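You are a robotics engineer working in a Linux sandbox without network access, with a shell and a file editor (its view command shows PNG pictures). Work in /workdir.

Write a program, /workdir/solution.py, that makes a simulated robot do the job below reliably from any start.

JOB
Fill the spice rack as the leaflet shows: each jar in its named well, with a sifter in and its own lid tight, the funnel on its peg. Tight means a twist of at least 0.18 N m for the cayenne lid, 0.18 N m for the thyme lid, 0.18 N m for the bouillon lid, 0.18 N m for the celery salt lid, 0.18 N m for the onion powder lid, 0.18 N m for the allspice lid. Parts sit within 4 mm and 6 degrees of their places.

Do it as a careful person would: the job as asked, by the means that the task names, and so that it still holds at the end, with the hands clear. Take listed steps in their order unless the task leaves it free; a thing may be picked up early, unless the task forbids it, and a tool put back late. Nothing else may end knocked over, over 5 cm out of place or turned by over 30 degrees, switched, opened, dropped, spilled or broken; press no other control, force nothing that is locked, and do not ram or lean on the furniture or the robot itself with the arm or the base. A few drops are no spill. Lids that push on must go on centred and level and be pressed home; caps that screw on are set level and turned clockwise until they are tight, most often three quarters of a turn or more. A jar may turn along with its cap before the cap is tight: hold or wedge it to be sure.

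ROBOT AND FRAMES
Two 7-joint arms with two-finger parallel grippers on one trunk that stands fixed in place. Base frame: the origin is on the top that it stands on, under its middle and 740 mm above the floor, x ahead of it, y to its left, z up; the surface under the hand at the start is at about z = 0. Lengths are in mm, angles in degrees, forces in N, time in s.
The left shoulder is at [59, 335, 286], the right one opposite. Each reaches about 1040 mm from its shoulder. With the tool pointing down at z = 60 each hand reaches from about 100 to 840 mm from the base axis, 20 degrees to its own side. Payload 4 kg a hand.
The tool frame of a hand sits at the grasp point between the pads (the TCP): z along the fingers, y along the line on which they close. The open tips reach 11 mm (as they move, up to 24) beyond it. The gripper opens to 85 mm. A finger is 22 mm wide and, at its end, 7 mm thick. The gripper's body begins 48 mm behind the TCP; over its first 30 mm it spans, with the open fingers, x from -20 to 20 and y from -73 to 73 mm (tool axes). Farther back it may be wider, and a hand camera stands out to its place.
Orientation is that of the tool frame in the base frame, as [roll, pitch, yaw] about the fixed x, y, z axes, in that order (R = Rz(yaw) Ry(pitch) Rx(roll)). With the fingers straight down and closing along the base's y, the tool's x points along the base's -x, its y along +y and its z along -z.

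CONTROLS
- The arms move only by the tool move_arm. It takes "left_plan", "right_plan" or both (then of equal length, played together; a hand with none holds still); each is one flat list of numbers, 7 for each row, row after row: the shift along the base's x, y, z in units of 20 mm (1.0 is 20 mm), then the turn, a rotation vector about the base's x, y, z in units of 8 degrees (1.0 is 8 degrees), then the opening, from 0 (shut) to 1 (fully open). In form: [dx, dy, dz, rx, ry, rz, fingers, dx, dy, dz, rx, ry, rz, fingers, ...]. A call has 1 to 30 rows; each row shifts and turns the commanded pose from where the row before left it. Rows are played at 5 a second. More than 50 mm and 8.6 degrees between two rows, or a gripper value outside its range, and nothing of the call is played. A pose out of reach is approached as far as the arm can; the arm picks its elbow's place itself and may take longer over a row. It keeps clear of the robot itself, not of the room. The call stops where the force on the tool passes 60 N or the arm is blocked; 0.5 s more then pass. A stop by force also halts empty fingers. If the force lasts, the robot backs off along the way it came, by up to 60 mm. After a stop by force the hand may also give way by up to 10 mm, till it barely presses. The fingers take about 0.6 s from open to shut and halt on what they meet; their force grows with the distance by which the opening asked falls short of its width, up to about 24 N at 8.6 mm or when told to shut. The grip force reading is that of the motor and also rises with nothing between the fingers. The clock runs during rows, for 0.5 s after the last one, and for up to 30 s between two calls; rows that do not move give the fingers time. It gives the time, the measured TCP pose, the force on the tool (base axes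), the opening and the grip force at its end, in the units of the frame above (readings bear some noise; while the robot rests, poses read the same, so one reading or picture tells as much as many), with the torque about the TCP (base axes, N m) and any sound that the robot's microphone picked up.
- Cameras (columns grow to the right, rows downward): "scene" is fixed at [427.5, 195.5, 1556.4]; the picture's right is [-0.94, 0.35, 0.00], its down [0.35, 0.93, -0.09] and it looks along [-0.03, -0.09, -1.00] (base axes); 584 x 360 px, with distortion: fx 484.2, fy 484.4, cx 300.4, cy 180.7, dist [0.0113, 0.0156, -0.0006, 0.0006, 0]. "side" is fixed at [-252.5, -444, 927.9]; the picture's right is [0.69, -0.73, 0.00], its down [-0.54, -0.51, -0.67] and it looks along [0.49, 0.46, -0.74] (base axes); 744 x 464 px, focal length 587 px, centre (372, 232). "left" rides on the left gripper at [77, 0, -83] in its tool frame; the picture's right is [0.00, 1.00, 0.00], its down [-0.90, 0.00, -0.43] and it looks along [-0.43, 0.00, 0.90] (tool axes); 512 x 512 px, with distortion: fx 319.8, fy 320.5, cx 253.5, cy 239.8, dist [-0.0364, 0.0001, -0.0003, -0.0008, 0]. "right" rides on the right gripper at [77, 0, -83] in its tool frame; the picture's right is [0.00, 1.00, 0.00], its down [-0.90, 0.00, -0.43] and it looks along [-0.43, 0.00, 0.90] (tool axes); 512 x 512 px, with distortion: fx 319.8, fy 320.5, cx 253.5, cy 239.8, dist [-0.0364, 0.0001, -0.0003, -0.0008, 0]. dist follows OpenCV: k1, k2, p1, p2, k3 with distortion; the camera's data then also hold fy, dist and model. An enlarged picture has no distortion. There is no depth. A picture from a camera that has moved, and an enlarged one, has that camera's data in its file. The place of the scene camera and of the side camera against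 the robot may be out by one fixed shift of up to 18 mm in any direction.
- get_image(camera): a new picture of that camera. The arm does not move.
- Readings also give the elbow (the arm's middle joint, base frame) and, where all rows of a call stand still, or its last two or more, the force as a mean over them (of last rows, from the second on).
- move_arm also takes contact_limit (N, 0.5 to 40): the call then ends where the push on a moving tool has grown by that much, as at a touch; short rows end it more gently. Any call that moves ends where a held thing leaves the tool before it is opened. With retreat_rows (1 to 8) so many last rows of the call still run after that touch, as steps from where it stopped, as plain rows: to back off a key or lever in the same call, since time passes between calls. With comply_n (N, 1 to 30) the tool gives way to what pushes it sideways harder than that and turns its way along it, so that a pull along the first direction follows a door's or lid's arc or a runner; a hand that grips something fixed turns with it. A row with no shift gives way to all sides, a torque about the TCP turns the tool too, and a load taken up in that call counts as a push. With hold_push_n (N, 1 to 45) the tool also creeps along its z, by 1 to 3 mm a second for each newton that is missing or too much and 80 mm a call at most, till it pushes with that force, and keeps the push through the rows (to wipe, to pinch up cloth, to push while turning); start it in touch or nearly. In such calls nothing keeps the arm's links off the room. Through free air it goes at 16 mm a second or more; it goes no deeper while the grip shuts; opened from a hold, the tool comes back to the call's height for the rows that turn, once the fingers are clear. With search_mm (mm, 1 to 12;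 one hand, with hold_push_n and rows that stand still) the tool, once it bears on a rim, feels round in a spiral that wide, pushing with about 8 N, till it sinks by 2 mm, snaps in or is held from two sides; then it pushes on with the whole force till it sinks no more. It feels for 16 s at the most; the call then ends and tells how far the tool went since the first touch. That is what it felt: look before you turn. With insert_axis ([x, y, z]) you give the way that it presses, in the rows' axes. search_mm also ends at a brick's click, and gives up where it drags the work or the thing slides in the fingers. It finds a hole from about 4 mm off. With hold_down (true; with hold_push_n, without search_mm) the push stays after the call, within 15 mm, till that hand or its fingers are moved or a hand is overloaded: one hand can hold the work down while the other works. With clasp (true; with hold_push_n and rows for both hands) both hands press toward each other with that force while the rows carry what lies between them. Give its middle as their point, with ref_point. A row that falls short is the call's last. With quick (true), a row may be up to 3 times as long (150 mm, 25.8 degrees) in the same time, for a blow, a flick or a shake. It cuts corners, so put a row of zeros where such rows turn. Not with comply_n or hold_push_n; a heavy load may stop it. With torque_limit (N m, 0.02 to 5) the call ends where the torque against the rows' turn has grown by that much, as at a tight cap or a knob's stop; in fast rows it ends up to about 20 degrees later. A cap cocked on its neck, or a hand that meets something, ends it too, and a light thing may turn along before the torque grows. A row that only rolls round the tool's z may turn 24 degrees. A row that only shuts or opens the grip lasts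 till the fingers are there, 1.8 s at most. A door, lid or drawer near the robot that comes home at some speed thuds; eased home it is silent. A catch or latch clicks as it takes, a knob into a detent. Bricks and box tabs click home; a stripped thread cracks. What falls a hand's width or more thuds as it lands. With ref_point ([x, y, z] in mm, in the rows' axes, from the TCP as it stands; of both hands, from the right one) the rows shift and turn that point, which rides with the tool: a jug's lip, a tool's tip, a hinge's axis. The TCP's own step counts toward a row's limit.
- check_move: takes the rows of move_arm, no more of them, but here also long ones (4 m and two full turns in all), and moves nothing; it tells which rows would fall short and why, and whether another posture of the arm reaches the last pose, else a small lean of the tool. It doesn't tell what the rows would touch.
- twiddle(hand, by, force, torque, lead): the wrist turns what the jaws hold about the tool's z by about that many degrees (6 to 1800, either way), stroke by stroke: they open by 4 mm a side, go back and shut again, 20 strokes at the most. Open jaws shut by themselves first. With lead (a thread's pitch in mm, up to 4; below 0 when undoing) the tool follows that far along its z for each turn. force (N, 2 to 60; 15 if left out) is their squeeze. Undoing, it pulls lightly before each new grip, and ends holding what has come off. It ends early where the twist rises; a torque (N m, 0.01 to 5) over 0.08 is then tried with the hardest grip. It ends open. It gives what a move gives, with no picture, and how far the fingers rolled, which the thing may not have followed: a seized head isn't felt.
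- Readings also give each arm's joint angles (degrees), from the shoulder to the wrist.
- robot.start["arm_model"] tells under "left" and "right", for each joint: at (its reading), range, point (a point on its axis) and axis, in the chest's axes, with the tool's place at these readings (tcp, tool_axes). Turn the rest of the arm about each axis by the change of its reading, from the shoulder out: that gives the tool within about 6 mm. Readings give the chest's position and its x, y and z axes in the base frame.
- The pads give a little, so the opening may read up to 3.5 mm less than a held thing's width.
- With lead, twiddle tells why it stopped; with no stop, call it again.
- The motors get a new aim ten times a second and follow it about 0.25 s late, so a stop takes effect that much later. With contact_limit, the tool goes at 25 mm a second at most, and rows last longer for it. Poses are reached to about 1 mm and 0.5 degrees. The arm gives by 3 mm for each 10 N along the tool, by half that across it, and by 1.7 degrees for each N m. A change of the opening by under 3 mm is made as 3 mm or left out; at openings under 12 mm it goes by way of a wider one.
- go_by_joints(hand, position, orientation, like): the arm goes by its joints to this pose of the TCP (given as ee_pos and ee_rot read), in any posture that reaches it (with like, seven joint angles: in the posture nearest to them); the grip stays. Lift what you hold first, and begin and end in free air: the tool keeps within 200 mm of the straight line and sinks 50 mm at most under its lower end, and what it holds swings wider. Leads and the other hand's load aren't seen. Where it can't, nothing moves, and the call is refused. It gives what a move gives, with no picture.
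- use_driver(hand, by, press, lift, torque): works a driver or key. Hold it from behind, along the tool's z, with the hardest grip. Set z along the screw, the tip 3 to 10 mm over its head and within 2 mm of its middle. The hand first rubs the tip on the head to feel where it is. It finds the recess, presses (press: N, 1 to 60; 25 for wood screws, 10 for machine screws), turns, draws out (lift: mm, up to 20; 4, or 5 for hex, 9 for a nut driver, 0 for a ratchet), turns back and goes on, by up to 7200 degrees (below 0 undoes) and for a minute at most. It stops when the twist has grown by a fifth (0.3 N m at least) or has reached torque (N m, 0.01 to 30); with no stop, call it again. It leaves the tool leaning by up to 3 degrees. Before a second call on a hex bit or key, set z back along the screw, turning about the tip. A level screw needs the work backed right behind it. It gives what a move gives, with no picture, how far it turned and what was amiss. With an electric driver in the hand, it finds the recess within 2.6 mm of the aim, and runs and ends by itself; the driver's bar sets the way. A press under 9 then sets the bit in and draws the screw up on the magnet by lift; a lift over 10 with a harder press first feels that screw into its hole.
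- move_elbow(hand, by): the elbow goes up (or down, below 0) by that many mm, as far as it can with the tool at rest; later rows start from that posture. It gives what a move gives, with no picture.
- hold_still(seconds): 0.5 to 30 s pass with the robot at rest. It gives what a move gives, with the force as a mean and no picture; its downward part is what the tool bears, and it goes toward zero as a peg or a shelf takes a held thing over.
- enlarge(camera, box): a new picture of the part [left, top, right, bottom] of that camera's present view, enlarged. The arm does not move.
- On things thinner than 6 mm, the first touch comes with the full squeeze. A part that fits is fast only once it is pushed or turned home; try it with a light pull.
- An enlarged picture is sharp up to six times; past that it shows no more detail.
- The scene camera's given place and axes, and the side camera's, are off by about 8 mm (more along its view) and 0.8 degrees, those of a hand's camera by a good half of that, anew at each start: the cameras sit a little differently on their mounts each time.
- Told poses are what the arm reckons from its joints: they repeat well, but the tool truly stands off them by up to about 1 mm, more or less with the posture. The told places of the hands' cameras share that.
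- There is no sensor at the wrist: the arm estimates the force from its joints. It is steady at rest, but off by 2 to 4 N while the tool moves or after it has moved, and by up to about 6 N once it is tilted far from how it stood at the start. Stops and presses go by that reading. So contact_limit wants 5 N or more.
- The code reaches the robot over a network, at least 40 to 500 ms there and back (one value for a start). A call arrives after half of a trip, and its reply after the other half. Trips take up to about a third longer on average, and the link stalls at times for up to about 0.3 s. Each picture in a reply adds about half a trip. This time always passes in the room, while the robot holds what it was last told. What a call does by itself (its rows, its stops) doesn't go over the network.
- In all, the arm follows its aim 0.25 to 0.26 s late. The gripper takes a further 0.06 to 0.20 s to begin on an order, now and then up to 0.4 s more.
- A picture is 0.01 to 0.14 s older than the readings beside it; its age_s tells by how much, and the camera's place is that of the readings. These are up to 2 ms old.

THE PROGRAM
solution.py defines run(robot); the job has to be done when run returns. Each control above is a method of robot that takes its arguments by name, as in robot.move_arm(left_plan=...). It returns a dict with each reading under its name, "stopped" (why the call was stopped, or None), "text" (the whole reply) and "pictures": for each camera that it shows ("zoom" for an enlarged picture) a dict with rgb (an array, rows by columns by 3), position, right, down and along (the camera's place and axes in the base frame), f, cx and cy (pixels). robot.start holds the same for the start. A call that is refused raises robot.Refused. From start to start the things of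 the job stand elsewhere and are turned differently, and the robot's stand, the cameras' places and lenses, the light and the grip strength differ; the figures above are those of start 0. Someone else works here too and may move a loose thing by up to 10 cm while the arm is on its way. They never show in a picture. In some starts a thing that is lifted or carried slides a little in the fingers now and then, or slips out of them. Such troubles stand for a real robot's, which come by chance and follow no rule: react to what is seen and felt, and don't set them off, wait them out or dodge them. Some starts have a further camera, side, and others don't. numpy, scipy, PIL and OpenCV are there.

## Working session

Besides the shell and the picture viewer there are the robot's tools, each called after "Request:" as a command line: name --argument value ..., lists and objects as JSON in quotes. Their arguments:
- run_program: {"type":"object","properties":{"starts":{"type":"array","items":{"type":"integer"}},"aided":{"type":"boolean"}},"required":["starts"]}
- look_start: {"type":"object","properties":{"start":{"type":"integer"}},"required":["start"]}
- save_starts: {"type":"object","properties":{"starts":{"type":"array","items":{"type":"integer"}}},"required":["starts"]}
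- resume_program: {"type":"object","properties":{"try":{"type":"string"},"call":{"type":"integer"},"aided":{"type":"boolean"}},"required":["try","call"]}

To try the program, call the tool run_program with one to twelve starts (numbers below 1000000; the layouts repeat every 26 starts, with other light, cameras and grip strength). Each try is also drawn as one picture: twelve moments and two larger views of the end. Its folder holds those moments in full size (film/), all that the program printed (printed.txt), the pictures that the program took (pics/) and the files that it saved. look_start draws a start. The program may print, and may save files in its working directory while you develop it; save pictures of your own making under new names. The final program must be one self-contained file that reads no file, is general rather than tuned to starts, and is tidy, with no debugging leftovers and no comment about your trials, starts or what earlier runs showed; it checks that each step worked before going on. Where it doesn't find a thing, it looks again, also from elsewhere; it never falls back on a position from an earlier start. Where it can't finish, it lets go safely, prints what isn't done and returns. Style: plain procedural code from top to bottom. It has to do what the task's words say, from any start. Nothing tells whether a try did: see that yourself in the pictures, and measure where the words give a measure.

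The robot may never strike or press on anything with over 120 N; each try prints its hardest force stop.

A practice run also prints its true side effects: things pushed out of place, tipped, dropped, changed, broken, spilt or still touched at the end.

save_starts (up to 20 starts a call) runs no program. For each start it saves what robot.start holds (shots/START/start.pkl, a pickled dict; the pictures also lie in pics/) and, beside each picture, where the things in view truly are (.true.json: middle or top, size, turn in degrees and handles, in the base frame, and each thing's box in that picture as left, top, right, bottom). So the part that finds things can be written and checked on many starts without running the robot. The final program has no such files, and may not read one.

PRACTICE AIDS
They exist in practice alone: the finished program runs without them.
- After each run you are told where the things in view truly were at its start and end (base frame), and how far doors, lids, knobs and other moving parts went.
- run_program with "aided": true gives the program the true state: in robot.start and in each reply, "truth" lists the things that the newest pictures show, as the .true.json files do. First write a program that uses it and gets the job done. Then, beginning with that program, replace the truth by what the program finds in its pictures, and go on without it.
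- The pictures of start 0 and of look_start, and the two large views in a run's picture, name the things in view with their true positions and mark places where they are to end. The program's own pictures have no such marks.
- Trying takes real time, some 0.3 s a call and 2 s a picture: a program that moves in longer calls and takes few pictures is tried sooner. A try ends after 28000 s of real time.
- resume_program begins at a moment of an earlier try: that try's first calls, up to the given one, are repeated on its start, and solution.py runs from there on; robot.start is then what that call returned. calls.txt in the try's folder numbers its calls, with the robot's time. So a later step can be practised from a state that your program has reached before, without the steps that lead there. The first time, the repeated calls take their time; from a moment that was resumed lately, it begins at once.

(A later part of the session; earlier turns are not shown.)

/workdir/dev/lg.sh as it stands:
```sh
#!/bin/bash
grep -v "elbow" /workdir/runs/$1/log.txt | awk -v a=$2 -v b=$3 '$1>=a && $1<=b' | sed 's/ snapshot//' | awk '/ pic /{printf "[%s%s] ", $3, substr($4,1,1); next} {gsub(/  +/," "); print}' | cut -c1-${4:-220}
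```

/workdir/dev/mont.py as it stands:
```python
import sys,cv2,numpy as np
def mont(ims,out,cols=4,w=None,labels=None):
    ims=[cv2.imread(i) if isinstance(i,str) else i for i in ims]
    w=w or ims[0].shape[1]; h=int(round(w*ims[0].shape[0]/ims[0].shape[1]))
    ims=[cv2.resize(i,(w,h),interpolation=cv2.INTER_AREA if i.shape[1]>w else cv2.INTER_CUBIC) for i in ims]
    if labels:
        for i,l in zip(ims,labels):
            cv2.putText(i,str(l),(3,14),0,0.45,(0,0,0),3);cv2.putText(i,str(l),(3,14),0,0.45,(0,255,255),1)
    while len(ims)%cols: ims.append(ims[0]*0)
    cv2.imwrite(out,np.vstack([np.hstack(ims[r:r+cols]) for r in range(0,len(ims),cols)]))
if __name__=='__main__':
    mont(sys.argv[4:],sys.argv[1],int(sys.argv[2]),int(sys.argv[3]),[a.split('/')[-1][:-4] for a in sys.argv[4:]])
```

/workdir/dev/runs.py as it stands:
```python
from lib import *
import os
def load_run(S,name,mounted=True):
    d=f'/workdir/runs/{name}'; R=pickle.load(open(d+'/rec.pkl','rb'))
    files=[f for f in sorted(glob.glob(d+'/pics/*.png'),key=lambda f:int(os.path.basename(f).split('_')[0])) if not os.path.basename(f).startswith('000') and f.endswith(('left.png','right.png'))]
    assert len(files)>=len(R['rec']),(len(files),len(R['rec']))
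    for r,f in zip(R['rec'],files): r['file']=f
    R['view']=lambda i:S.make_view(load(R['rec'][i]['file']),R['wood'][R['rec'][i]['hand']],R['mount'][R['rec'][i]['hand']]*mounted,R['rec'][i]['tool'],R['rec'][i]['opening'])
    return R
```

```bash
cd /workdir; cat runs/030_start24/log.txt | cut -c1-250
```

```text
  374.7    [ -30.6  221.4   87.  -167.2  -24.4] -147.15 -20.01
  374.7    [-116.   218.3  188.2 -156.5   -9.2] -148.92 -7.56
  374.7    [-127.9  224.4  246.3 -146.6   -2.2] -150.00 3.44
  374.7    [ -51.5  208.8  230.  -123.2   -4.9] -130.95 7.70
  374.7    [  4.1 212.2 215.3 -99.8  -7.4] -111.50 11.70
  374.7    [ 40.9 202.5 201.1 -76.4  -9.9] -92.06 15.70
  374.7    [ 77.2 201.9 187.6 -52.9 -12.4] -72.61 19.70
  374.7    [111.8 209.1 174.6 -29.5 -15. ] -53.17 23.70
  374.7    [144.8 223.4 162.3  -6.  -17.5] -33.72 27.70
  374.7    [175.7 245.  150.5  17.4 -20. ] -14.28 31.70
  374.7    [203.6 275.4 139.3  40.9 -22.5] 5.17 35.70
  374.7    [256.4 329.8 128.6  64.3 -25.1] 24.63 39.68
  374.7    [302.5 418.7 117.3  87.  -27.9] 42.78 44.19
  374.7    [342.5 407.8  54.9  90.  -29.8] 39.13 50.87
  391.6 lose jar onion powder [362.3 433.6]
  395.5 elbow left [-24.6   4.1   3.6 111.5  -0.2  64.5  88.5]
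  395.5 pic 0 left views_from
  398.6 pic 1 left views_from
  403.0 pic 2 left views_from
  403.0 candidate jar [350.3 464.5   0. ] [342.3 468.5  22. ] [ 90. 120.] 3 0.88
  403.0 take jar onion powder left [334.  482.9  35.1 120.  -30. ] 62 [362.8 433.   22.    0.   90.  120. ]
  409.4 pic 3 left go_down
  409.4 locate fallen jar onion powder [362.8 433.   22.    0.   90.  120. ] 1.00 0.86
  412.8 pic 4 left go_down
  412.8 locate fallen jar onion powder [362.8 433.   22.    0.   90.  120. ] 1.00 0.85
  431.9 take jar onion powder left [342.9 499.5  72.1  59.9   0. ] 62 [342.9 499.5   0.    0.    0.  -30.1]
  437.3 elbow left [-54.4  20.9  -5.2 122.4  -8.3  19.9  23. ]
  438.7 pic 5 left go_down
  438.7 locate jar onion powder [342.6 497.6   0.    0.    0.  -30.3] [-0.2 -1.9 -0.3] 0.96
  442.8 pic 6 left go_down
  442.8 locate jar onion powder [342.4 498.9   0.    0.    0.  -30.1] [-0.2  1.2  0.2] 0.90
  452.1 pic 7 left take_aim
  452.1 held jar [-0.5  0.3 -0.4] -0.32 0.86
  452.1 seat jar onion powder [-0.4  0.4  0.4  0.   0.   0.2] 0.78
  460.1 insert jar [0. 0.] touch 0.30 gap 0.20 [  -0.3   -0.4    0.2 -359.7   -0.1] [-2.6  0.1  8.7]
  462.6 pic 8 left sits
  462.6 check jar onion powder [ 0.2 -0.5  0.2  0.   0.   0.5] 0.98
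  462.6 done jar onion powder
```

```bash
cd /workdir/dev; grep -n "DROP\|FAILED\|done" ../runs/028_start14/log.txt | cut -c1-150; cat ../runs/028_start14/printed.txt | tail -5
```

```text
69:  212.7 done jar bouillon
82:  268.8 DROP jar thyme [456.3  96.9 188.7   8.6  -0.1]
111:  382.9 done jar thyme
123:  414.3 done jar cayenne
137:  464.9 done jar allspice
149:  505.4 done jar onion powder
167:  576.9 done jar celery salt
180:  612.7 done sifter bouillon
187:  636.2 DROP sifter None [390.2 -56.5 174.8   8.6  -0. ]
247:  814.6 done sifter thyme
253:  837.6 DROP sifter None [460.8 309.6 119.1   9.1  -0.2]
283:  919.4 done sifter cayenne
295:  951.8 done sifter allspice
372: 1220.5 DROP sifter None [ 276.6 -145.3  112.7   16.8    0.2]
434: 1350.6 done sifter onion powder
653: 1621.6 FAILED sifter celery salt
668: 1706.0 done lid allspice
685: 1794.6 done lid onion powder
701: 1887.1 done lid bouillon
710: 1912.1 DROP lid thyme [487.5 -76.2 188.4  38.2   0.1]
729: 1993.4 done lid thyme
737: 2013.5 DROP lid cayenne [249.1 -54.4 131.6  73.2   0.4]
756: 2095.2 done lid cayenne
768: 2128.9 done funnel None
1315: 3046.3 FAILED sifter celery salt
 2688.8 grasp failed None sifter [-1.2 -3.8  3.  -0.6 -0.1] 64.0
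 2691.0 lose sifter None [391.2 -64.5]
 3046.3 FAILED sifter celery salt
Not done: celery salt sifter, celery salt lid
t 3057.6
```

```bash
cd /workdir; cat src/2_vision.py
```

```text
# ---------------------------------------------------------------------------------------------
# Pictures
# ---------------------------------------------------------------------------------------------

def wood_colour(pictures):
    """The commonest warm colour in these pictures, which is the table's."""
    rgb = np.vstack([p["rgb"][:280:3, ::3].reshape(-1, 3) for p in pictures]).astype(float)
    rgb = rgb[(rgb.max(1) < 250) & (rgb.min(1) > 25)]
    ratios = np.log(rgb[:, :2] / rgb[:, 1:])
    steps = np.array([0.01, 0.015])
    edges = [np.arange(0.03, 0.4, steps[0]), np.arange(0.15, 0.7, steps[1])]
    counts = cv2.GaussianBlur(np.histogramdd(ratios, edges)[0], (0, 0), 1.5)
    i, j = np.unravel_index(counts.argmax(), counts.shape)
    peak = np.array([edges[0][i], edges[1][j]]) + steps / 2
    near = (abs(ratios - peak) < 3.2 * steps).all(1)
    return np.median(rgb[near], 0) if near.any() else WOOD


def mounted(view, mount):
    """The view with its camera moved by mount: a shift and a turn in the camera's own axes."""
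    place, axes = view["told"]
    return dict(view, place=place + axes @ mount[:3], axes=axes @ turn(mount[3:]))


def project(view, points):
    q = (np.asarray(points, float) - view["place"]) @ view["axes"]
    depth = np.maximum(q[..., 2], 0.01)
    x, y = q[..., 0] / depth, q[..., 1] / depth
    k1, k2, p1, p2, k3 = view["dist"]
    r = np.minimum(x * x + y * y, 3)
    gain = 1 + r * (k1 + r * (k2 + r * k3))
    xy = np.clip(x * y, -3, 3)
    u = x * gain + 2 * p1 * xy + p2 * (r + 2 * np.minimum(x * x, 3))
    v = y * gain + 2 * p2 * xy + p1 * (r + 2 * np.minimum(y * y, 3))
    return np.clip(np.stack([u, v], -1) * view["focal"] + view["centre"], -9000, 9000)


def sample(image, pixels):
    """Interpolated values of an image at an array of pixel positions; 0 outside."""
    flat = pixels.reshape(-1, 2).astype(np.float32)
    rows = np.pad(flat, ((0, -len(flat) % 512), (0, 0))).reshape(-1, 512, 2)
    values = cv2.remap(image.astype(np.float32, copy=False), rows, None, cv2.INTER_LINEAR)
    return values.reshape(-1, *image.shape[2:])[:len(flat)].reshape(pixels.shape[:-1] + image.shape[2:])


def in_sight(view, points):
    return sample(view["open"], project(view, points)) > 0.9


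def make_view(picture, wood, mount, tool, opening):
    """A hand camera's picture with its geometry, its colour maps and what the fingers leave open."""
    rgb = cv2.GaussianBlur(picture["rgb"].astype(np.float32), (0, 0), 0.7)
    rgb *= (WOOD / wood).astype(np.float32)
    axes = Rotation.from_matrix(np.array([picture[k] for k in ("right", "down", "along")]).T)
    view = mounted({"rgb": rgb, "told": (np.array(picture["position"], float), axes.as_matrix()),
                    "focal": np.array([picture["f"], picture.get("fy", picture["f"])]),
                    "centre": np.array([picture["cx"], picture["cy"]]),
                    "dist": picture.get("dist", np.zeros(5))}, mount)
    log = np.log(rgb + 12)
    a, b = log[..., 0] - log[..., 1] - 0.02, log[..., 1] - log[..., 2] - 0.07
    hue, saturation = np.degrees(np.arctan2(b, a)), np.hypot(a, b)
    for colour, (hues, saturations) in COLOURS.items():
        view[colour] = (hue > hues[0]) & (hue <= hues[1]) & (saturation >= saturations[0]) & (saturation < saturations[1])
    view["white"] &= rgb[..., 1] > 70
    hidden = np.zeros(rgb.shape[:2], np.uint8)
    for box in gripper_boxes(opening)[:11]:
        corners = project(view, grid(*box) @ tool[1].T + tool[0])
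        cv2.fillConvexPoly(hidden, cv2.convexHull(corners.astype(np.int32)), 1)
    hidden[[0, -1]] = hidden[:, [0, -1]] = 1
    view["open"] = cv2.dilate(hidden, np.ones((9, 9), np.uint8)) == 0
    return view


def table_cells(view, z, step):
    """A level grid at height z under the view, with each cell's pixel."""
    half = min(1.5 * (view["place"][2] - z), 650)
    middle = view["place"][:2] + np.clip(0.8 * view["axes"][:2, 2] * view["place"][2], -300, 300)
    span = np.arange(-half, half, step)
    cells = grid(middle[0] + span, middle[1] + span, [z]).reshape(len(span), len(span), 3)
    return cells, np.vstack([project(view, rows).astype(np.float32) for rows in np.array_split(cells, 16)])


def peaks(score, least, spacing):
    """Indices of the local maxima of a map, best first."""
    smooth = cv2.GaussianBlur(score, (0, 0), 1.0)
    top = cv2.dilate(smooth, np.ones((2 * spacing + 1,) * 2, np.uint8))
    found = []
    for cell in sorted(np.argwhere((smooth >= top) & (score > least)), key=lambda c: -smooth[tuple(c)]):
        if all(abs(cell - other).max() > spacing for other in found):
            found.append(cell)
    return [tuple(cell) for cell in found]


def ring_kernel(inner, outer, step):
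    span = np.arange(-int(outer / step), int(outer / step) + 1) * step
    radius = np.hypot(span[:, None], span)
    kernel = ((radius >= inner) & (radius <= outer)).astype(np.float32)
    return kernel / kernel.sum()


def disc_seeds(view, colour, cells, pixels, radius, step):
    """Middles of level discs of that colour and radius."""
    patch = sample(view[colour] & view["open"], pixels)
    inside = cv2.filter2D(patch, -1, ring_kernel(0, radius, step))
    outside = cv2.filter2D(patch, -1, ring_kernel(radius + 12, radius + 22, step))
    score = np.where(inside > 0.4, inside - 0.7 * outside, 0).astype(np.float32)
    return [cells[cell][:2] for cell in peaks(score, 0.33, int(18 / step))[:14]]


# ---------------------------------------------------------------------------------------------
# Fitting outlines to edges. An outline is an array with a row for each point on it: the point,
# its tangent, a point inside the shape, and the colour change that marks the inside (zeros: any).
# ---------------------------------------------------------------------------------------------

BRIGHTER = np.array([0.2, 0.2, 0.6])
DARKER = np.array([-0.33, -0.33, -0.33])
ANY = np.zeros(3)


def richer(colour):
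    hue = np.radians(np.mean(COLOURS[colour][0]))
    return np.array([np.cos(hue), np.sin(hue) - np.cos(hue), -np.sin(hue)])


def outline(points, tangents, inside, cue):
    return np.stack(np.broadcast_arrays(points, tangents, np.asarray(inside, float), cue), 1)


def segment(start, end, inside, cue, count):
    start, end = np.array(start, float), np.array(end, float)
    points = start + np.linspace(0.12, 0.88, count)[:, None] * (end - start)
    return outline(points, (end - start) / np.linalg.norm(end - start), inside, cue)


def rectangle(middle, half_x, half_y, cue, counts):
    corners = [np.add(middle, (x * half_x, y * half_y, 0)) for x, y in ((-1, -1), (1, -1), (1, 1), (-1, 1))]
    return np.vstack([segment(corners[i], corners[(i + 1) % 4], middle, cue, counts[i % 2]) for i in range(4)])


def arc(radius, z, cue, middle=0, half=180, count=36):
    angles = np.radians(middle + half * (2 * (np.arange(count) + 0.5) / count - 1))
    out = np.stack([np.cos(angles), np.sin(angles), 0 * angles], 1)
    return outline(radius * out + [0, 0, z], np.cross([0, 0, 1], out), (0, 0, z), cue)


def moved(shape, shift):
    return shape + np.outer([1, 0, 1, 0], shift)


def posed(points, pose):
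    """Points of a thing's frame at the pose (x, y, z, roll, pitch, yaw)."""
    return points @ (spin(pose[5]) @ turn([pose[3], pose[4], 0])).T + pose[:3]


def standing(place, z=0):
    return np.array([place[0], place[1], z, 0, 0, place[2]], float)


@functools.cache
def cones(kind):
    return [np.vstack([arc(radius, z, ANY, count=20)[:, 0] for radius, z in ends]) for ends in PROFILES[kind]]


@functools.cache
def body_points(kind):
    """Points all round a thing, in its own frame."""
    if kind == "jar":
        return grid(*[np.linspace(-JAR_HALF, JAR_HALF, 5)] * 2, np.linspace(0, JAR_HEIGHT, 5))
    return np.vstack(cones(kind))


def middle_of(kind, pose):
    return posed(np.array([0, 0, SHAPES[kind][2] / 2]), pose)


def lowest(kind, pose):
    return posed(body_points(kind), pose)[:, 2].min()


def footing(kind, pose):
    """The spot under a thing's middle on which it rests."""
    return np.r_[middle_of(kind, pose)[:2], lowest(kind, pose)]


def centred(kind, middle, pitch, yaw):
    """The pose of a thing with its middle at that point."""
    pose = np.array([0, 0, 0, 0, pitch, yaw], float)
    return pose + [*(middle - middle_of(kind, pose)), 0, 0, 0]


def resting(kind, spot, pitch, yaw):
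    """The pose of a thing with its middle over a spot on which it rests."""
    pose = centred(kind, spot, pitch, yaw)
    return pose + [0, 0, spot[2] - lowest(kind, pose), 0, 0, 0]


def turned_over(kind, pose):
    return centred(kind, middle_of(kind, pose), wrap(pose[4] + 180), pose[5])


def body(thing):
    return posed(body_points(thing["kind"]), thing["pose"])


def hiding(view, shapes):
    """The view without the parts that these convex sets of points cover."""
    hidden = np.zeros(view["open"].shape, np.uint8)
    for points in shapes:
        cv2.fillConvexPoly(hidden, cv2.convexHull(project(view, points).astype(np.int32)), 1)
    return dict(view, open=view["open"] & (cv2.dilate(hidden, np.ones((7, 7), np.uint8)) == 0))


def find_edges(view, shape, pose, reach):
    """For each outline point the nearest strong edge within reach pixels: pixel, normal, strength."""
    pixels, ahead, inside = (project(view, posed(p, pose))
                             for p in (shape[:, 0], shape[:, 0] + shape[:, 1], shape[:, 2]))
    normals = (ahead - pixels)[:, ::-1] * [1, -1]
    normals /= np.linalg.norm(normals, axis=1, keepdims=True) + 1e-9
    normals *= np.where(((pixels - inside) * normals).sum(1) < 0, -1, 1)[:, None]
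    steps = np.arange(-np.ceil(reach) - 1.5, np.ceil(reach) + 1.6, 0.5)
    profile = sample(view["rgb"], pixels[:, None] + steps[:, None] * normals[:, None])
    change = (profile[:, :-4] - profile[:, 4:]) / (profile.mean(1, keepdims=True) + 12)
    cue = shape[:, 3]
    response = np.where(cue.any(1)[:, None], (change * cue[:, None]).sum(2), np.linalg.norm(change, axis=2) / 1.7)
    steps = steps[2:-2]
    before, here, after = response[:, :-2], response[:, 1:-1], response[:, 2:]
    crest = np.where((here >= before) & (here > after), here, 0)
    best = (crest * np.exp(-0.5 * (steps[1:-1] / reach) ** 2)).argmax(1)
    rows = np.arange(len(best))
    before, here, after = before[rows, best], here[rows, best], after[rows, best]
    offset = steps[best + 1] + 0.25 * np.clip((before - after) / np.minimum(before - 2 * here + after, -1e-6), -2, 2)
    return pixels + offset[:, None] * normals, normals, crest[rows, best] * (sample(view["open"], pixels) > 0.9)


def edge_misses(view, shape, pose, edges):
    return ((project(view, posed(shape[:, 0], pose)) - edges[0]) * edges[1]).sum(1)


def fit_outline(view, shape, pose, doubt, reach, weakest=0.05):
    """Move a thing's pose until its outline lies on the picture's edges.

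    doubt says how far off each of the six figures may be (0: fixed), reach how far in mm to look
    for edges at first. Gives the pose and the share of the visible outline that found its edge.
    """
    pose, doubt = np.array(pose, float), np.array(doubt, float)
    free, guess = doubt > 0, pose.copy()
    pixels_per_mm = view["focal"][0] / np.linalg.norm(posed(shape[:, 0].mean(0), pose) - view["place"])
    reach = max(reach * pixels_per_mm, 2.0)
    for width in (reach, max(reach * 0.6, 2.0), max(reach * 0.3, 1.5), 1.5):
        edges = find_edges(view, shape, pose, width)
        good = edges[2] > weakest
        if good.sum() < 8:
            return pose, 0.0
        weights = np.sqrt(np.minimum(edges[2] / (4 * weakest), 1)) * good
        for _ in range(4):
            misses = edge_misses(view, shape, pose, edges)
            slopes = np.array([edge_misses(view, shape, pose + 0.05 * step, edges) - misses
                               for step in np.eye(6)[free]]).T / 0.05
            trust = weights ** 2 / (1 + (misses / (0.4 * width)) ** 2) / width ** 2
            normal = slopes.T @ (slopes * trust[:, None]) + np.diag(doubt[free] ** -2)
            pull = slopes.T @ (trust * misses) + (pose - guess)[free] / doubt[free] ** 2
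            pose[free] -= np.linalg.solve(normal, pull)
    on_edge = good & (abs(edge_misses(view, shape, pose, edges)) < max(1.0, 0.6 * pixels_per_mm))
    seen = in_sight(view, posed(shape[:, 0], pose)).sum()
    return pose, on_edge.sum() / max(seen, min(0.4 * len(shape), 30))


def share(view, colour, points):
    """The share of the visible points that have this colour."""
    pixels = project(view, points)
    seen = sample(view["open"], pixels)
    return (sample(view[colour], pixels) * seen).sum(-1) / np.maximum(seen.sum(-1), 0.3 * seen.shape[-1])


def camera_from(view, pose):
    """The camera's position in a thing's own frame."""
    return (view["place"] - pose[:3]) @ spin(pose[5]) @ turn([pose[3], pose[4], 0])


def bearing(vector):
    return np.degrees(np.arctan2(vector[1], vector[0]))


# ---------------------------------------------------------------------------------------------
# Finding the things
# ---------------------------------------------------------------------------------------------

def label_middle(spice):
    return np.add(SPICES[spice][2], (0, -35.1, 0))


def rack_outline(empty_wells=tuple(SPICES)):
    parts = [rectangle(label_middle(s), 30.8, 6.9, richer(SPICES[s][0]), (8, 3)) for s in SPICES]
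    parts += [rectangle(SPICES[s][2], WELL_HALF, WELL_HALF, DARKER, (4, 4)) for s in empty_wells]
    return np.vstack(parts)


def label_points(spice):
    return label_middle(spice) + grid(np.linspace(-28, 28, 8), [-4, 4], [0])


def find_rack(view):
    """The rack's place from its row of coloured labels, with a score from 0 to 1."""
    best = (0.0, None)
    yaws = np.arange(0, 360, 3.0)
    spins = np.array([spin(yaw) for yaw in yaws])
    for spice in ("thyme", "cayenne", "onion powder", "celery salt"):
        middle = label_middle(spice)
        cells, pixels = table_cells(view, middle[2], 3)
        patch = cv2.morphologyEx(sample(view[SPICES[spice][0]], pixels), cv2.MORPH_CLOSE, np.ones((3, 3)))
        _, _, stats, centres = cv2.connectedComponentsWithStats((patch > 0.4).astype(np.uint8))
        for area, (column, row) in zip(stats[1:, 4], centres[1:]):
            if 35 < area < 190:
                seed = cells[int(round(row)), int(round(column))]
                origins = seed - spins @ middle
                shares = [sample(view[SPICES[s][0]], project(view, origins[:, None] + label_points(s) @ spins.transpose(0, 2, 1))).mean(1)
                          for s in SPICES]
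                scores = np.minimum(shares, 0.7).mean(0) / 0.7
                i = scores.argmax()
                if scores[i] > best[0]:
                    best = (scores[i], np.array([*origins[i, :2], yaws[i]]))
    return best


def find_leaflet(views, rack):
    """The middle of the leaflet's foot, with its y pointing to the wall, and a score from 0 to 1."""
    step, best = 5, (0.0, None)
    span = np.arange(-600, 601, step)
    along, across = np.meshgrid(np.arange(-260, 261, step), np.arange(-30, 31, step), indexing="ij")
    parts = [(across >= 10) & (abs(along) < 195), (across <= -10) & (abs(along) < 195),
             (abs(across) <= 10) & (along > 220), (abs(across) <= 10) & (along < -220)]
    for yaw in rack[2] + np.r_[-40:41:2, 140:221:2]:
        cells = placed(grid(span, span[90:], [0]), (*rack[:2], yaw)).reshape(len(span), -1, 3)[:, 40:115]
        pixels = [project(view, cells) for view in views]
        seen = sum(sample(view["open"], p) for view, p in zip(views, pixels))
        white = sum(sample(view["white"] & view["open"], p) for view, p in zip(views, pixels)) / np.maximum(seen, 0.01)
        other = np.minimum(seen, 1) * (1 - white)
        paper, front, end, other_end = (cv2.filter2D(image, -1, (part / part.sum()).astype(np.float32))
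                                        for image, part in zip((white, other, other, other), parts))
        score = (paper * front * (1 + end + other_end) / 3)[70:-70]
        cell = np.unravel_index(score.argmax(), score.shape)
        if score[cell] > best[0]:
            best = (score[cell], np.array([*cells[70:-70][cell][:2], yaw]))
    return best


def peg_outline():
    plate = [(76, -80, 12), (140, -80, 12), (140, 80, 12), (76, 80, 12)]
    return np.vstack([segment(plate[i], plate[i + 1], PEG, ANY, count) for i, count in enumerate((6, 14, 6))]
                     + [moved(arc(PEG_RADIUS, 0, DARKER, count=16), PEG)])


def lid_outline(camera, colour):
    near = bearing(camera)
    if np.hypot(*camera[:2]) < 1.2 * LID_RADIUS:
        return arc(LID_RADIUS - 0.4, LID_HEIGHT - 0.6, richer(colour))
    half = np.degrees(np.arccos(LID_RADIUS / np.hypot(*camera[:2])))
    return np.vstack([arc(LID_RADIUS - 0.4, LID_HEIGHT - 0.6, richer(colour), near + 180, 180 - half, 26),
                      arc(LID_RADIUS, 0.3, richer(colour), near, half, 20)])


def sifter_outline(camera):
    near = bearing(camera)
    return np.vstack([arc(SIFTER_RADIUS, SIFTER_HEIGHT, BRIGHTER, near + 180, 115, 30),
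                      arc(SIFTER_RADIUS, SIFTER_HEIGHT, BRIGHTER, near, 65, 10)])


def hole_middles():
    return np.vstack([(0, 0, SIFTER_HEIGHT), arc(HOLE_RING, SIFTER_HEIGHT, ANY, count=8)[:, 0]])


def holes_outline():
    return np.vstack([moved(arc(HOLE_RADIUS, 0, DARKER, count=8), middle) for middle in hole_middles()])


def funnel_outline():
    return np.vstack([arc(FUNNEL_RADIUS, 1, ANY), arc(SPOUT_BORE, FUNNEL_HEIGHT, DARKER, count=12)])


def faces_toward(camera):
    """Yaws of the jar's four faces, each with how squarely the camera sees its outside."""
    views = [(yaw, (camera - [0, 0, 41]) @ spin(yaw) - [JAR_HALF, 0, 0]) for yaw in (0, 90, 180, 270)]
    return [(yaw, ray[0] / np.linalg.norm(ray)) for yaw, ray in views]


def jar_label(yaw):
    """The corners of the label on a jar's face: first the lower two, then the upper two."""
    return grid([LABEL_FOOT, LABEL_TOP], [-LABEL_HALF, LABEL_HALF], [LABEL_FACE])[:, ::-1] @ spin(yaw).T


def jar_outline(camera, cue):
    """The labels' edges: all of those that face the camera, and the tops of the others through the glass."""
    parts = []
    for yaw, facing in faces_toward(camera):
        low, high = np.split(jar_label(yaw), 2)
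        middle = (low + high).mean(0) / 2
        if facing > 0.1:
            parts += [segment(*high, middle, cue, 12), segment(*low, middle, cue, 8)]
            parts += [segment(low[i], high[i], middle, cue, 7) for i in (0, 1)]
        else:
            parts.append(segment(*high, middle, ANY, 8))
    return np.vstack(parts)


def patches(kind, spice, camera, lying):
    """A thing as convex patches of one tint each, in the order in which they hide each other."""
    if kind != "jar":
        mouth = [(arc(FUNNEL_RADIUS - 1.5, 0, ANY, count=20)[:, 0], PLAIN_TINTS["mouth"])] * bool(kind == "funnel" and camera[2] < 0)
        return [(points, TINTS[spice][0] if spice else PLAIN_TINTS[kind]) for points in cones(kind)] + mouth
    label, filling = np.array(TINTS[spice])
    fronts, backs = ([yaw for yaw, facing in faces_toward(camera) if side * facing > 0] for side in (1, -1))
    glass = [(grid([-21, 21], [-21, 21], [0, 66]), (-0.02, -0.02, -0.2))]
    glass += [(jar_label(yaw), (-0.05, -0.05, -1.1)) for yaw in backs]
    contents, labels = grid([-18, 18], [-18, 18], [4, 63]), [(jar_label(yaw), label) for yaw in fronts]
    if lying:
        neck = np.vstack([arc(16, z, ANY, count=12)[:, 0] for z in (63, JAR_HEIGHT)])
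        lettering = 0.5 * label - (0, 0, 0.6) if SPICES[spice][0] == "yellow" else 0.3 * label - (0.08, 0.15, -0.15)
        return ([(neck, (-0.04, -0.03, -0.25))] + glass + [(contents, 0.9 * filling - (0, 0, 0.35))] + labels
                + [(grid([LABEL_FACE], [-15, 15], [40, 50]) @ spin(yaw).T, lettering) for yaw in fronts])
    return glass + [(contents, 0.55 * filling - (0, 0, 0.65)), (contents[1::2], 0.7 * filling - (0.03, 0.05, 0.2)),
                    (arc(15.5, SPICE_LEVEL, ANY, count=12)[:, 0], filling)] + labels


def paint_sums(view, kind, spice, poses, reach):
    """For each pose, shifted by up to reach steps of 2 mm, what picture and paint have in common and in all."""
    camera, weight = view["place"], np.float32([1, 1, 0.5])
    corners = np.vstack([posed(body_points(kind), pose) for pose in poses])
    level = corners[:, 2].max() - 8

    def flat(points):
        return camera[:2] + (points - camera)[:, :2] * (camera[2] - level) / (camera[2] - np.minimum(points[:, 2:], level + 8))

    corner, size = flat(corners).min(0) - 6, (np.ptp(flat(corners), axis=0) / 2).astype(int) + 6
    cells = grid(*(corner[i] + 0.5 + 2 * np.arange(-reach, size[i] + reach) for i in (0, 1)), [level])
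    pixels = project(view, cells.reshape(*size + 2 * reach, 3))
    seen, log = sample(view["open"], pixels), np.log(sample(view["rgb"], pixels) + 12)
    sums = np.zeros((len(poses), 2, 2 * reach + 1, 2 * reach + 1))
    if seen.mean() < 0.2:
        return sums
    light = np.maximum(log.mean(2) - np.percentile(log.mean(2)[seen > 0.5], 60), -np.inf if spice else SHADOW)
    tints = np.dstack([log[..., 0] - log[..., 1] - 0.17, log[..., 1] - log[..., 2] - 0.33, light]) * weight * seen[..., None]
    for i, pose in enumerate(poses):
        canvas = np.zeros((*2 * size, 4), np.float32)
        for points, tint in patches(kind, spice, camera_from(view, pose), pose[4] != 0):
            hull = cv2.convexHull((16 * (flat(posed(points, pose)) - corner)[:, ::-1]).astype(np.int32))
            cv2.fillConvexPoly(canvas, hull, (*np.multiply(tint, weight).tolist(), 1), shift=4)
        canvas = cv2.resize(canvas, None, fx=0.5, fy=0.5, interpolation=cv2.INTER_AREA)
        painted, counts = cv2.GaussianBlur(canvas[..., :3], (0, 0), 0.6), cv2.dilate(canvas[..., 3], np.ones((5, 5)))
        common, of_picture, of_paint = (cv2.matchTemplate(image, template, cv2.TM_CCORR) for image, template in (
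            (tints, painted), ((tints ** 2).sum(2), counts), (seen, (painted ** 2).sum(2))))
        sums[i] = common, of_picture + np.maximum(of_paint, 0.7 * (painted ** 2).sum())
    return sums


def score_of(match):
    return match[1]


def match_paint(views, kind, spice, poses, search):
    """Match a painted thing to the pictures near these poses: the best pose and its likeness, about 1 if true."""
    reach = int(search / 2)
    sums = sum(paint_sums(view, kind, spice, poses, reach) for view in views)
    likeness = 2.2 * sums[:, 0] / (sums[:, 1] + 1e-6)
    i, *cell = np.unravel_index(likeness.argmax(), likeness.shape)
    return poses[i] + [*2 * (np.array(cell) - reach), 0, 0, 0, 0], float(likeness.max())


def silhouette(view, kind, pose):
    """The outline of a round thing against what lies behind it."""
    parts, pieces = cones(kind), []
    hulls = [project(view, posed(points, pose)).astype(np.float32) for points in parts]
    for points, pixels in zip(parts, hulls):
        corners = points[cv2.convexHull(pixels, returnPoints=False)[:, 0]]
        pieces += [segment(start, end, points.mean(0), ANY, int(np.linalg.norm(end - start) / 6) + 1)
                   for start, end in zip(corners, np.roll(corners, 1, 0))]
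    shape = np.vstack(pieces)
    depths = [max(cv2.pointPolygonTest(cv2.convexHull(pixels), point.tolist(), True) for pixels in hulls)
              for point in project(view, posed(shape[:, 0], pose))]
    return shape[np.array(depths) < 0.3]


def match_resting(views, kind, spice, spot, propped=False):
    """The best pose of a thing that rests near a spot, flat, on its side or perhaps propped up, and how sure that is."""
    ways = [(0, range(0, 90 if kind == "jar" else 1, 9))] + [(180, [0])] * (kind == "sifter")
    ways += [(pitch, range(0, 360, 15)) for pitch in (LYING[kind], *PROPPED[kind] * propped)]
    levels = (0, 14, 28) + (-WELL_DEPTH,) * (kind == "jar") if spot[2] > 0 else (0,)
    matches = []
    for pitch, yaws in ways:
        pose, _ = max((match_paint(views, kind, spice, [resting(kind, spot + [0, 0, level], pitch, yaw) for yaw in yaws], 22)
                       for level in levels), key=score_of)
        nearer = footing(kind, pose) + grid([0], [0], (0, -5, 5) if spot[2] > 0 else [0])
        pose, score = max((match_paint(views, kind, spice, [resting(kind, foot, pitch, pose[5] + yaw) for yaw in range(-9, 10, 3)], 6)
                           for foot in nearer), key=score_of)
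        if kind == "sifter" and pitch % 180 == 0:
            fits = [measure(view, kind, spice, pose, (8, 8, 0, 0, 0, 0), 6)[1] for view in views]
        elif kind != "jar":
            fits = [fit_outline(view, silhouette(view, kind, pose), pose, (3, 3, 1, 0, 5, 5), 3.5)[1] for view in views]
        else:
            fits = [score]
        matches.append((pose, (score + np.mean(fits)) / 2 - 0.04 * (pitch in PROPPED[kind])))
    return max(matches, key=score_of)


def brightness(view, points):
    return np.log(sample(view["rgb"], project(view, points)).mean(-1) + 12)


def match_holes(view, pose, reach):
    """Shift and turn a sifter's pose until its nine holes lie on dark spots; also gives their contrast."""
    span = np.arange(-reach, reach + 0.1, 0.8)
    shifts, best = grid(span, span, [0]), (pose, 0.0)
    between = np.vstack([arc(radius, SIFTER_HEIGHT, ANY, count=8)[:, 0] for radius in (4.6, 14)])
    for yaw in range(0, 45, 6):
        dark, light = (brightness(view, posed(shifts[:, None] + points @ spin(yaw).T, pose))
                       for points in (hole_middles(), between))
        contrast = np.percentile(light, 25, axis=1) - (dark.mean(1) + np.percentile(dark, 75, axis=1)) / 2
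        i = contrast.argmax()
        if contrast[i] > best[1]:
            best = (np.array([*posed(shifts[i], pose), *pose[3:5] @ spin(yaw)[:2, :2], pose[5] + yaw]), contrast[i])
    return best


def measure(view, kind, spice, pose, doubt, reach):
    """A thing's pose from its edges, starting at a pose near it, and the share of them that fit."""
    camera = camera_from(view, pose)
    if kind == "jar":
        pose, _ = fit_outline(view, jar_outline(camera, richer(SPICES[spice][0])), pose, doubt, reach)
        return fit_outline(view, jar_outline(camera, ANY), pose, doubt, 1)
    if kind == "lid":
        return fit_outline(view, lid_outline(camera, SPICES[spice][0]), pose, doubt, reach, 0.08)
    if kind == "funnel":
        return fit_outline(view, funnel_outline(), pose, doubt, reach, 0.035)
    if camera[2] < 0:
        return fit_outline(view, arc(PLUG_RADIUS - 0.8, 0, BRIGHTER), pose, doubt, reach)
    if np.linalg.norm(camera) < 260:
        turned, contrast = match_holes(view, pose, reach)
        if contrast > 0.2:
            return fit_outline(view, holes_outline(), turned, (*doubt[:3], *[max(doubt[3:5])] * 2, 5), 0.8)
    return fit_outline(view, sifter_outline(camera), pose, doubt, reach)


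def hollowness(view, pose):
    """The share of a lid's top that is darker just inside the rim, as its open end is."""
    inside, rim = (brightness(view, posed(arc(radius, LID_HEIGHT, ANY)[:, 0], pose)) for radius in (16.5, 20.8))
    return np.mean(inside < rim - 0.15)


def funnel_contrast(view, pose):
    """The share of a funnel's rim that is darker than the table beside it, if its bore is darker still."""
    inside, outside = (brightness(view, posed(arc(radius, z, ANY)[:, 0], pose)) for radius, z in ((21, 4), (32, 0)))
    bore = brightness(view, posed(np.array([[0, 0, FUNNEL_HEIGHT]]), pose))[0]
    return np.mean(inside < outside - 0.06) * (bore < np.median(inside) - 0.15)


def funnel_seeds(view, cells, pixels, step):
    """Dark dots of the size of the spout's bore, each over a dim disc."""
    patch = np.log(sample(view["rgb"][..., 2].copy(), pixels) + 12)
    dot = cv2.morphologyEx(patch, cv2.MORPH_CLOSE, (ring_kernel(0, 6.5, step) > 0).astype(np.uint8)) - patch
    dot = cv2.filter2D(dot * (sample(view["open"], pixels) > 0.9), -1, ring_kernel(0, 2.5, step))
    score = dot - 4 * cv2.filter2D(dot, -1, ring_kernel(7, 20, step))
    seeds = [cells[cell][:2] for cell in peaks(score, 0.15, int(10 / step))[:60]]
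    return [seed for seed in seeds if funnel_contrast(view, standing((*seed, 0))) > 0.5]


def recognise(view, kind, spice, place, yaws):
    """The pose of a thing that stands on the table near a place, and how sure that is, about 1 at best."""
    if kind == "jar":
        return match_paint([view], kind, spice, [standing((*place[:2], yaw)) for yaw in yaws], 22)
    pose, fit = measure(view, kind, spice, standing((*place[:2], 0)), (8, 8, 0, 0, 0, 0), 3 if kind == "funnel" else 6)
    _, radius, height = SHAPES[kind]
    if kind == "funnel":
        likeness = funnel_contrast(view, pose)
    else:
        likeness = share(view, SPICES[spice][0] if spice else "white", posed(arc(0.82 * radius, height, ANY)[:, 0], pose))
    return pose, fit * min(likeness / 0.75, 1)


def find_things(view):
    """All that looks like one of the loose things in this view, each with its score."""
    step = 2.0
    high, low = (table_cells(view, z, step) for z in (SPICE_LEVEL, 16))
    seeds = {("sifter", None): disc_seeds(view, "white", *low, SIFTER_RADIUS, step),
             ("funnel", None): funnel_seeds(view, *table_cells(view, FUNNEL_HEIGHT, step), step)}
    for spice, (colour, filling, _) in SPICES.items():
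        seeds["jar", spice] = disc_seeds(view, filling, *high, 17, step)
        seeds["lid", spice] = disc_seeds(view, colour, *low, LID_RADIUS, step)
    found = []
    for (kind, spice), places in seeds.items():
        for place in places:
            pose, score = recognise(view, kind, spice, place, np.arange(0, 90, 9))
            if score > 0.55:
                found.append({"kind": kind, "spice": spice, "pose": pose, "score": score, "camera": view["place"]})
    return found
```

```bash
cd /workdir/dev; ./lg.sh 028_start14 630 820 200 | head -70; echo; ./lg.sh 028_start14 1350 1622 170 | head -60; cat pv.py | head -30
```

```text
 631.9 sound heard: thud
 636.2 DROP sifter None [390.2 -56.5 174.8 8.6 -0. ]
 636.2 NO TRAVEL right [456.4 97.4 207.9 369.2 -0.2] at [390.2 -56.5 174.8 8.6 -0. ] [ 37.7 24.7 -2.7 101.2 1.7 54.3 -32.6]
 636.2 slipped sifter [390.2 -56.5 174.8 8.6 -0. ] 0.0
 636.2 lose sifter None [390.6 -56.6]
[66r] [67r] [68r]  649.9 candidate sifter [ 373.9 -104.4 0. ] [ 371.9 -102.4 7.5] [0. 0.] 3 0.90
 649.9 candidate sifter [-103.4 65.5 0. ] [-95.4 87.5 18.3] [ 90. 177.] 2 0.46
 649.9 candidate sifter [-67.8 -54.4 0. ] [-69.8 -70.4 18.3] [ 90. 171.] 2 0.50
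 649.9 candidate sifter [ -59.6 -280. 0. ] [ -73.6 -290. 7.5] [180. -9.] 2 0.45
 649.9 candidate sifter [ -62.6 -211.6 0. ] [ -80.6 -225.6 7.5] [180. 0.] 2 0.52
 649.9 candidate sifter [371.7 134.3 94.3] [371.7 116.3 106.8] [180. -9.] 2 0.63
 649.9 take sifter thyme right [ 327.9 -165.4 32.1 399.2 0. ] 54 [ 327.9 -165.4 0. 0. 0. 0. ]
[69r]  659.0 locate flat sifter None [ 327.8 -164.8 0. 0. 0. 0.1] [-0.1 0.6 0. ] 1.00
[70r]  664.1 locate flat sifter None [ 327.8 -164.8 0. 0. 0. -0. ] [-0. 0.1 0. ] 1.00
 674.3 STOP move_arm [array([456.6, 97.6, 208.4, 9.2, -0.6])] stopped in row 10 (right hand): the held thing left the tool; the commanded pose is now the measured one
 674.3 slipped sifter [456.6 97.6 208.4 9.2 -0.6] 0.0
 674.3 lose sifter None [456.5 97.4]
 675.6 sound heard: thud
[71r] [72r] [73r]  687.7 candidate sifter [377.7 147.4 94.3] [381.7 135.4 107.6] [ 90. 207.] 3 0.47
 687.7 candidate sifter [-55.3 243.4 0. ] [-63.3 241.4 18.3] [90. -3.] 2 0.47
[74r]  696.0 candidate sifter [377. 151.4 94.3] [377. 157.4 96.8] [180. 3.] 4 0.66
 696.0 candidate sifter [-55.3 243.4 0. ] [-63.3 241.4 18.3] [90. -3.] 2 0.47
[75r]  707.2 candidate sifter [377. 151.4 94.3] [377. 155.4 96.8] [180. -9.] 5 0.62
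 707.2 candidate sifter [-55.3 243.4 0. ] [-63.3 241.4 18.3] [90. -3.] 2 0.47
[76l] [77l] [78l]  746.1 candidate sifter [376.4 155.3 94.3] [378.4 157.3 96.8] [180. 3.] 3 0.70
 746.1 candidate sifter [387.3 88.2 93.8] [387.3 92.2 107.1] [90. 9.] 3 0.62
[79l]  758.8 candidate sifter [373.1 150.8 94.3] [379.1 156.8 107.6] [90. -9.] 4 0.53
 758.8 candidate sifter [387.9 84.3 93.8] [377.9 84.3 96.3] [180. -3.] 4 0.55
[80l]  768.9 candidate sifter [373.1 150.8 94.3] [375.1 152.8 96.8] [180. -9.] 5 0.66
 768.9 candidate sifter [383.9 83.6 93.8] [379.9 83.6 96.3] [180. 6.] 5 0.69
 768.9 take sifter thyme left [331.1 449.6 32.1 384.2 0. ] 54 [331.1 449.6 0. 0. 0. 0. ]
[81l]  785.6 locate flat sifter None [331.6 450.1 0. 0. 0. 30. ] [0.5 0.5 0. ] 1.00
[82l]  790.6 locate flat sifter None [331.6 450. 0. 0. 0. 29.6] [-0. -0. 0.] 1.00
[83l]  801.2 held sifter [-0.2 -0.2 0.4] -0.45 1.00
 801.2 seat sifter thyme [ 1. -1. -0.1 0. 0. 0. ] 0.90
 810.9 insert sifter [0. 0.] touch -0.56 gap -2.27 [ 0.4 -0.2 -2.3 -359.7 0.2] [-2.2 1.5 23.7]
[84l]  814.6 check sifter thyme [-0.1 -0.4 -1.1 0. 0. 6.1] 1.00
 814.6 done sifter thyme
 814.6 take sifter cayenne left [439.7 412.5 32.1 369.2 0. ] 54 [439.7 412.5 0. 0. 0. 0. ]
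[85l]  818.7 locate flat sifter None [440.2 413. 0. 0. 0. 10.7] [0.5 0.6 0. ] 1.00

[140l]  1350.6 check sifter onion powder [-0.5 -0.4 -0.8 0. 0. 24.2] 1.00
 1350.6 done sifter onion powder
[141l] [142l] [143l]  1378.9 candidate sifter [-89.1 177.2 0. ] [-115.1 153.2 7.5] [ 0. -6.] 2 0.46
 1378.9 candidate sifter [-213.5 294.8 0. ] [-241.5 292.8 7.5] [180. -3.] 2 0.51
 1378.9 candidate sifter [-82.4 636.2 0. ] [-110.4 622.2 7.5] [0. 0.] 3 0.52
 1378.9 candidate sifter [-80.9 527. 0. ] [-80.9 521. 7.5] [180. 0.] 3 0.45
 1378.9 candidate sifter [-79.7 369.2 0. ] [-73.7 341.2 18.3] [90. 9.] 3 0.50
 1378.9 candidate sifter [-80.2 397.4 0. ] [-74.2 369.4 18.3] [90. 9.] 3 0.51
 1378.9 candidate sifter [-80.7 425.7 0. ] [-72.7 415.7 18.3] [90. 6.] 3 0.47
 1378.9 candidate sifter [-80.6 450. 0. ] [-78.6 476. 18.3] [90. 3.] 2 0.56
[144l]  1387.3 candidate sifter [-89.1 177.2 0. ] [-115.1 153.2 7.5] [ 0. -6.] 2 0.46
 1387.3 candidate sifter [-213.5 294.8 0. ] [-241.5 292.8 7.5] [180. -3.] 2 0.51
 1387.3 candidate sifter [-80.5 624.3 0. ] [-108.5 622.3 7.5] [0. 0.] 3 0.52
 1387.3 candidate sifter [-79.7 369.2 0. ] [-73.7 341.2 18.3] [90. 9.] 3 0.50
 1387.3 candidate sifter [-80.2 397.4 0. ] [-74.2 369.4 18.3] [90. 9.] 3 0.51
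 1387.3 candidate sifter [-80.7 425.7 0. ] [-72.7 415.7 18.3] [90. 6.] 3 0.47
 1387.3 candidate sifter [-80.6 450. 0. ] [-78.6 476. 18.3] [90. 3.] 2 0.56
 1387.3 candidate sifter [-81. 502.7 0. ] [-83. 474.7 7.5] [180. -9.] 3 0.49
[145l]  1398.3 candidate sifter [-89.1 177.2 0. ] [-115.1 153.2 7.5] [ 0. -6.] 2 0.46
 1398.3 candidate sifter [-213.5 294.8 0. ] [-241.5 292.8 7.5] [180. -3.] 2 0.51
 1398.3 candidate sifter [-80.5 624.3 0. ] [-108.5 622.3 7.5] [0. 0.] 3 0.52
 1398.3 candidate sifter [-79.7 369.2 0. ] [-73.7 341.2 18.3] [90. 9.] 3 0.50
 1398.3 candidate sifter [-80.2 397.4 0. ] [-74.2 369.4 18.3] [90. 9.] 3 0.51
 1398.3 candidate sifter [-80.7 425.7 0. ] [-72.7 415.7 18.3] [90. 6.] 3 0.47
 1398.3 candidate sifter [-80.6 450. 0. ] [-78.6 476. 18.3] [90. 3.] 2 0.56
 1398.3 candidate sifter [-81. 502.7 0. ] [-83. 474.7 7.5] [180. -9.] 3 0.49
[146l]  1406.0 candidate sifter [-74.2 410.6 0. ] [-70.2 434.6 18.3] [90. 6.] 2 0.59
 1406.0 candidate sifter [-285.1 311.6 0. ] [-299.1 295.6 7.5] [0. 6.] 2 0.50
 1406.0 candidate sifter [-73.3 479.6 0. ] [-81.3 473.6 7.5] [180. -9.] 2 0.53
 1406.0 candidate sifter [-77.1 353.4 0. ] [-71.1 367.4 18.3] [90. 15.] 2 0.52
 1406.0 candidate sifter [-74.5 637.4 0. ] [-72.5 663.4 18.3] [90. -3.] 2 0.52
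 1406.0 candidate sifter [-167.8 363. 0. ] [-139.8 369. 7.5] [ 0. -6.] 2 0.45
[147l]  1416.0 candidate sifter [-70.8 589.4 0. ] [-80.8 611.4 7.5] [180. -9.] 2 0.50
 1416.0 candidate sifter [358.6 140.3 94.3] [340.6 138.3 101.8] [180. -9.] 2 0.60
 1416.0 candidate sifter [483.2 71.3 62. ] [511.2 85.3 70.9] [ 30. 342.] 2 0.52
 1416.0 candidate sifter [471. 146.4 62. ] [497. 146.4 103.2] [135. 174.] 2 0.60
[148l]  1427.6 candidate sifter [362.5 140.9 94.3] [340.5 138.9 101.8] [180. -9.] 2 0.60
 1427.6 candidate sifter [483.2 71.3 62. ] [511.2 85.3 70.9] [ 30. 342.] 2 0.52
 1427.6 candidate sifter [471. 146.4 62. ] [497. 146.4 103.2] [135. 174.] 2 0.60
[149l]  1440.2 candidate sifter [ -89.8 -118.7 0. ] [ -95.8 -132.7 7.5] [0. 0.] 2 0.44
 1440.2 candidate sifter [-82.3 360.6 0. ] [-86.3 332.6 18.3] [90. 0.] 2 0.48
 1440.2 candidate sifter [-88. 270.6 0. ] [-92. 242.6 7.5] [0. 0.] 2 0.49
 1440.2 candidate sifter [-99.7 17.4 0. ] [-127.7 25.4 7.5] [ 0. -3.] 2 0.43
 1440.2 candidate sifter [362.5 140.9 94.3] [340.5 138.9 101.8] [180. -9.] 2 0.60
 1440.2 candidate sifter [483.2 71.3 62. ] [511.2 85.3 70.9] [ 30. 342.] 2 0.52
 1440.2 candidate sifter [471. 146.4 62. ] [497. 146.4 103.2] [135. 174.] 2 0.60
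[150l]  1451.8 candidate sifter [ -89.8 -118.7 0. ] [ -95.8 -132.7 7.5] [0. 0.] 2 0.44
 1451.8 candidate sifter [-87.6 367.9 0. ] [-85.6 359.9 18.3] [90. 3.] 3 0.52
 1451.8 candidate sifter [-96.4 22. 0. ] [-124.4 16. 7.5] [180. -3.] 3 0.49
 1451.8 candidate sifter [-88. 120.6 0. ] [-86. 134.6 18.3] [90. 0.] 3 0.47
 1451.8 candidate sifter [-88. 270.6 0. ] [-90. 242.6 7.5] [0. 0.] 3 0.47
 1451.8 candidate sifter [-88.3 197.6 0. ] [-86.3 169.6 18.3] [90. 0.] 3 0.50
 1451.8 candidate sifter [-87.5 92.3 0. ] [-115.5 76.3 7.5] [ 0. -3.] 3 0.46
 1451.8 candidate sifter [-87.9 145. 0. ] [-85.9 133. 18.3] [90. 0.] 3 0.46
[151l]  1459.3 candidate sifter [ -89.8 -118.7 0. ] [ -95.8 -132.7 7.5] [0. 0.] 2 0.44
 1459.3 candidate sifter [-88.7 400.1 0. ] [-86.7 422.1 7.5] [180. -9.] 2 0.46
 1459.3 candidate sifter [-88.4 47.6 0. ] [-84.4 53.6 18.3] [90. 0.] 4 0.46
 1459.3 candidate sifter [-87.4 266.6 0. ] [-91.4 238.6 7.5] [0. 0.] 4 0.46
 1459.3 candidate sifter [-87.4 116.7 0. ] [-85.4 88.7 18.3] [90. 0.] 4 0.45
 1459.3 candidate sifter [-87.7 193.6 0. ] [-85.7 165.6 18.3] [90. 0.] 4 0.48
# pv.py run cols width i j k ... : montage of recorded pictures (i or run:i, optional @x,y,z,half for a crop round a point)
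from runs import *
from mont import mont
S=module([1,2,3]); from sol_mod import *
runs={}; ims=[]; labels=[]
for a in sys.argv[4:]:
    a,_,crop=a.partition('@'); name=sys.argv[1]
    if ':' in a: name,a=a.split(':')
    R=runs.setdefault(name,None) or load_run(S,name); runs[name]=R; r=R['rec'][int(a)]
    im=cv2.imread(r['file'])
    if crop:
        c=[float(x) for x in crop.split(',')]; v=R['view'](int(a)); m=project(v,c[:3]); k=c[3]*v['focal'][0]/np.linalg.norm(v['place']-c[:3]); sc=256/k
        im=cv2.warpAffine(im,np.array([[sc,0,256-sc*m[0]],[0,sc,256-sc*m[1]]]),(512,512),flags=cv2.INTER_CUBIC)
    ims.append(im); labels.append(f"{name[-2:]}:{a} {r['tag'][:0]} {r['t']:.0f}")
mont(ims,'/workdir/v/a.png',int(sys.argv[2]),int(sys.argv[3]),labels)
```

```bash
cd /workdir/runs; for d in 02[0-8]_*; do if [ -f $d/log.txt ]; then n=$(grep -c "slipped" $d/log.txt); k=$(grep -c " DROP" $d/log.txt); if [ $n -gt $k ]; then echo "$d slips $n forced $k: $(tail -2 $d/printed.txt | head -1 | cut -c1-80)"; grep -B3 slipped $d/log.txt | awk '/DROP/{d=1} /slipped/{if(!d) print "      "$0; d=0}' | cut -c1-120; fi; fi; done; ls -d 02[0-8]_* | wc -l
```

```text
020_start0 slips 2 forced 0: Not done: onion powder sifter, celery salt sifter, onion powder lid, celery salt
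        368.3 slipped sifter [186.  149.4 178.7 -48.5   0.2] 0.0
        647.4 slipped sifter [429.9  80.2 176.7  -9.7  -0.7] 6.1
021_start12 slips 1 forced 0: The rack is filled.
       1038.3 slipped lid [ 280.4 -379.2   51.6  -75.1   14.9] 35.6
023_start10 slips 1 forced 0:   564.1 lose funnel None [264.3 -89.4]
        394.6 slipped jar [309.3 144.1 219.7 -65.3 -24.5] 0.0
024_start28 slips 1 forced 0: Not done: celery salt sifter, celery salt lid
        598.3 slipped sifter [352.8  34.9 168.9  18.7   0.1] 0.0
024_start5 slips 1 forced 0: The rack is filled.
       1052.7 slipped funnel [ 177.7 -150.3  127.4   58.4    0.3] 0.0
025_start15 slips 6 forced 5: Not done: bouillon jar, onion powder jar, celery salt jar, bouillon sifter, onio
       1289.0 slipped jar [206.8 238.7 221.9  57.3   0.2] 0.0
025_start20 slips 5 forced 4: Not done: celery salt sifter, celery salt lid
        556.0 slipped sifter [387.9  32.2 207.8 -40.1  -0.3] 0.0
025_start22 slips 5 forced 4: Not done: onion powder jar, onion powder sifter, allspice lid, onion powder lid
        797.5 slipped sifter [ 167.8 -180.8  112.5  -44.3    0.3] 0.0
025_start9 slips 8 forced 7: Not done: onion powder jar, onion powder sifter, onion powder lid
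        624.6 slipped sifter [264.8 434.9 107.2  62.4   0.2] 0.0
026_start32 slips 2 forced 0: The rack is filled.
        334.7 slipped jar [ 116.3 -158.9  169.6  100.4    0.2] 0.0
       1346.0 slipped funnel [ 269.3 -253.4  116.    23.4    0.1] 0.0
028_start14 slips 7 forced 6: Not done: celery salt sifter, celery salt lid
        674.3 slipped sifter [456.6  97.6 208.4   9.2  -0.6] 0.0
028_start17 slips 4 forced 3: The rack is filled.
        330.4 slipped jar [285.5 220.2 174.   85.    0.2] 3.6
60
```

```bash
cd /workdir/dev; python3 pv.py 028_start14 3 500 73@533,25,18,120 74@533,25,18,120 75@533,25,18,120 77@533,25,18,120 78@533,25,18,120 79@533,25,18,120
```

```text
(no output)
```

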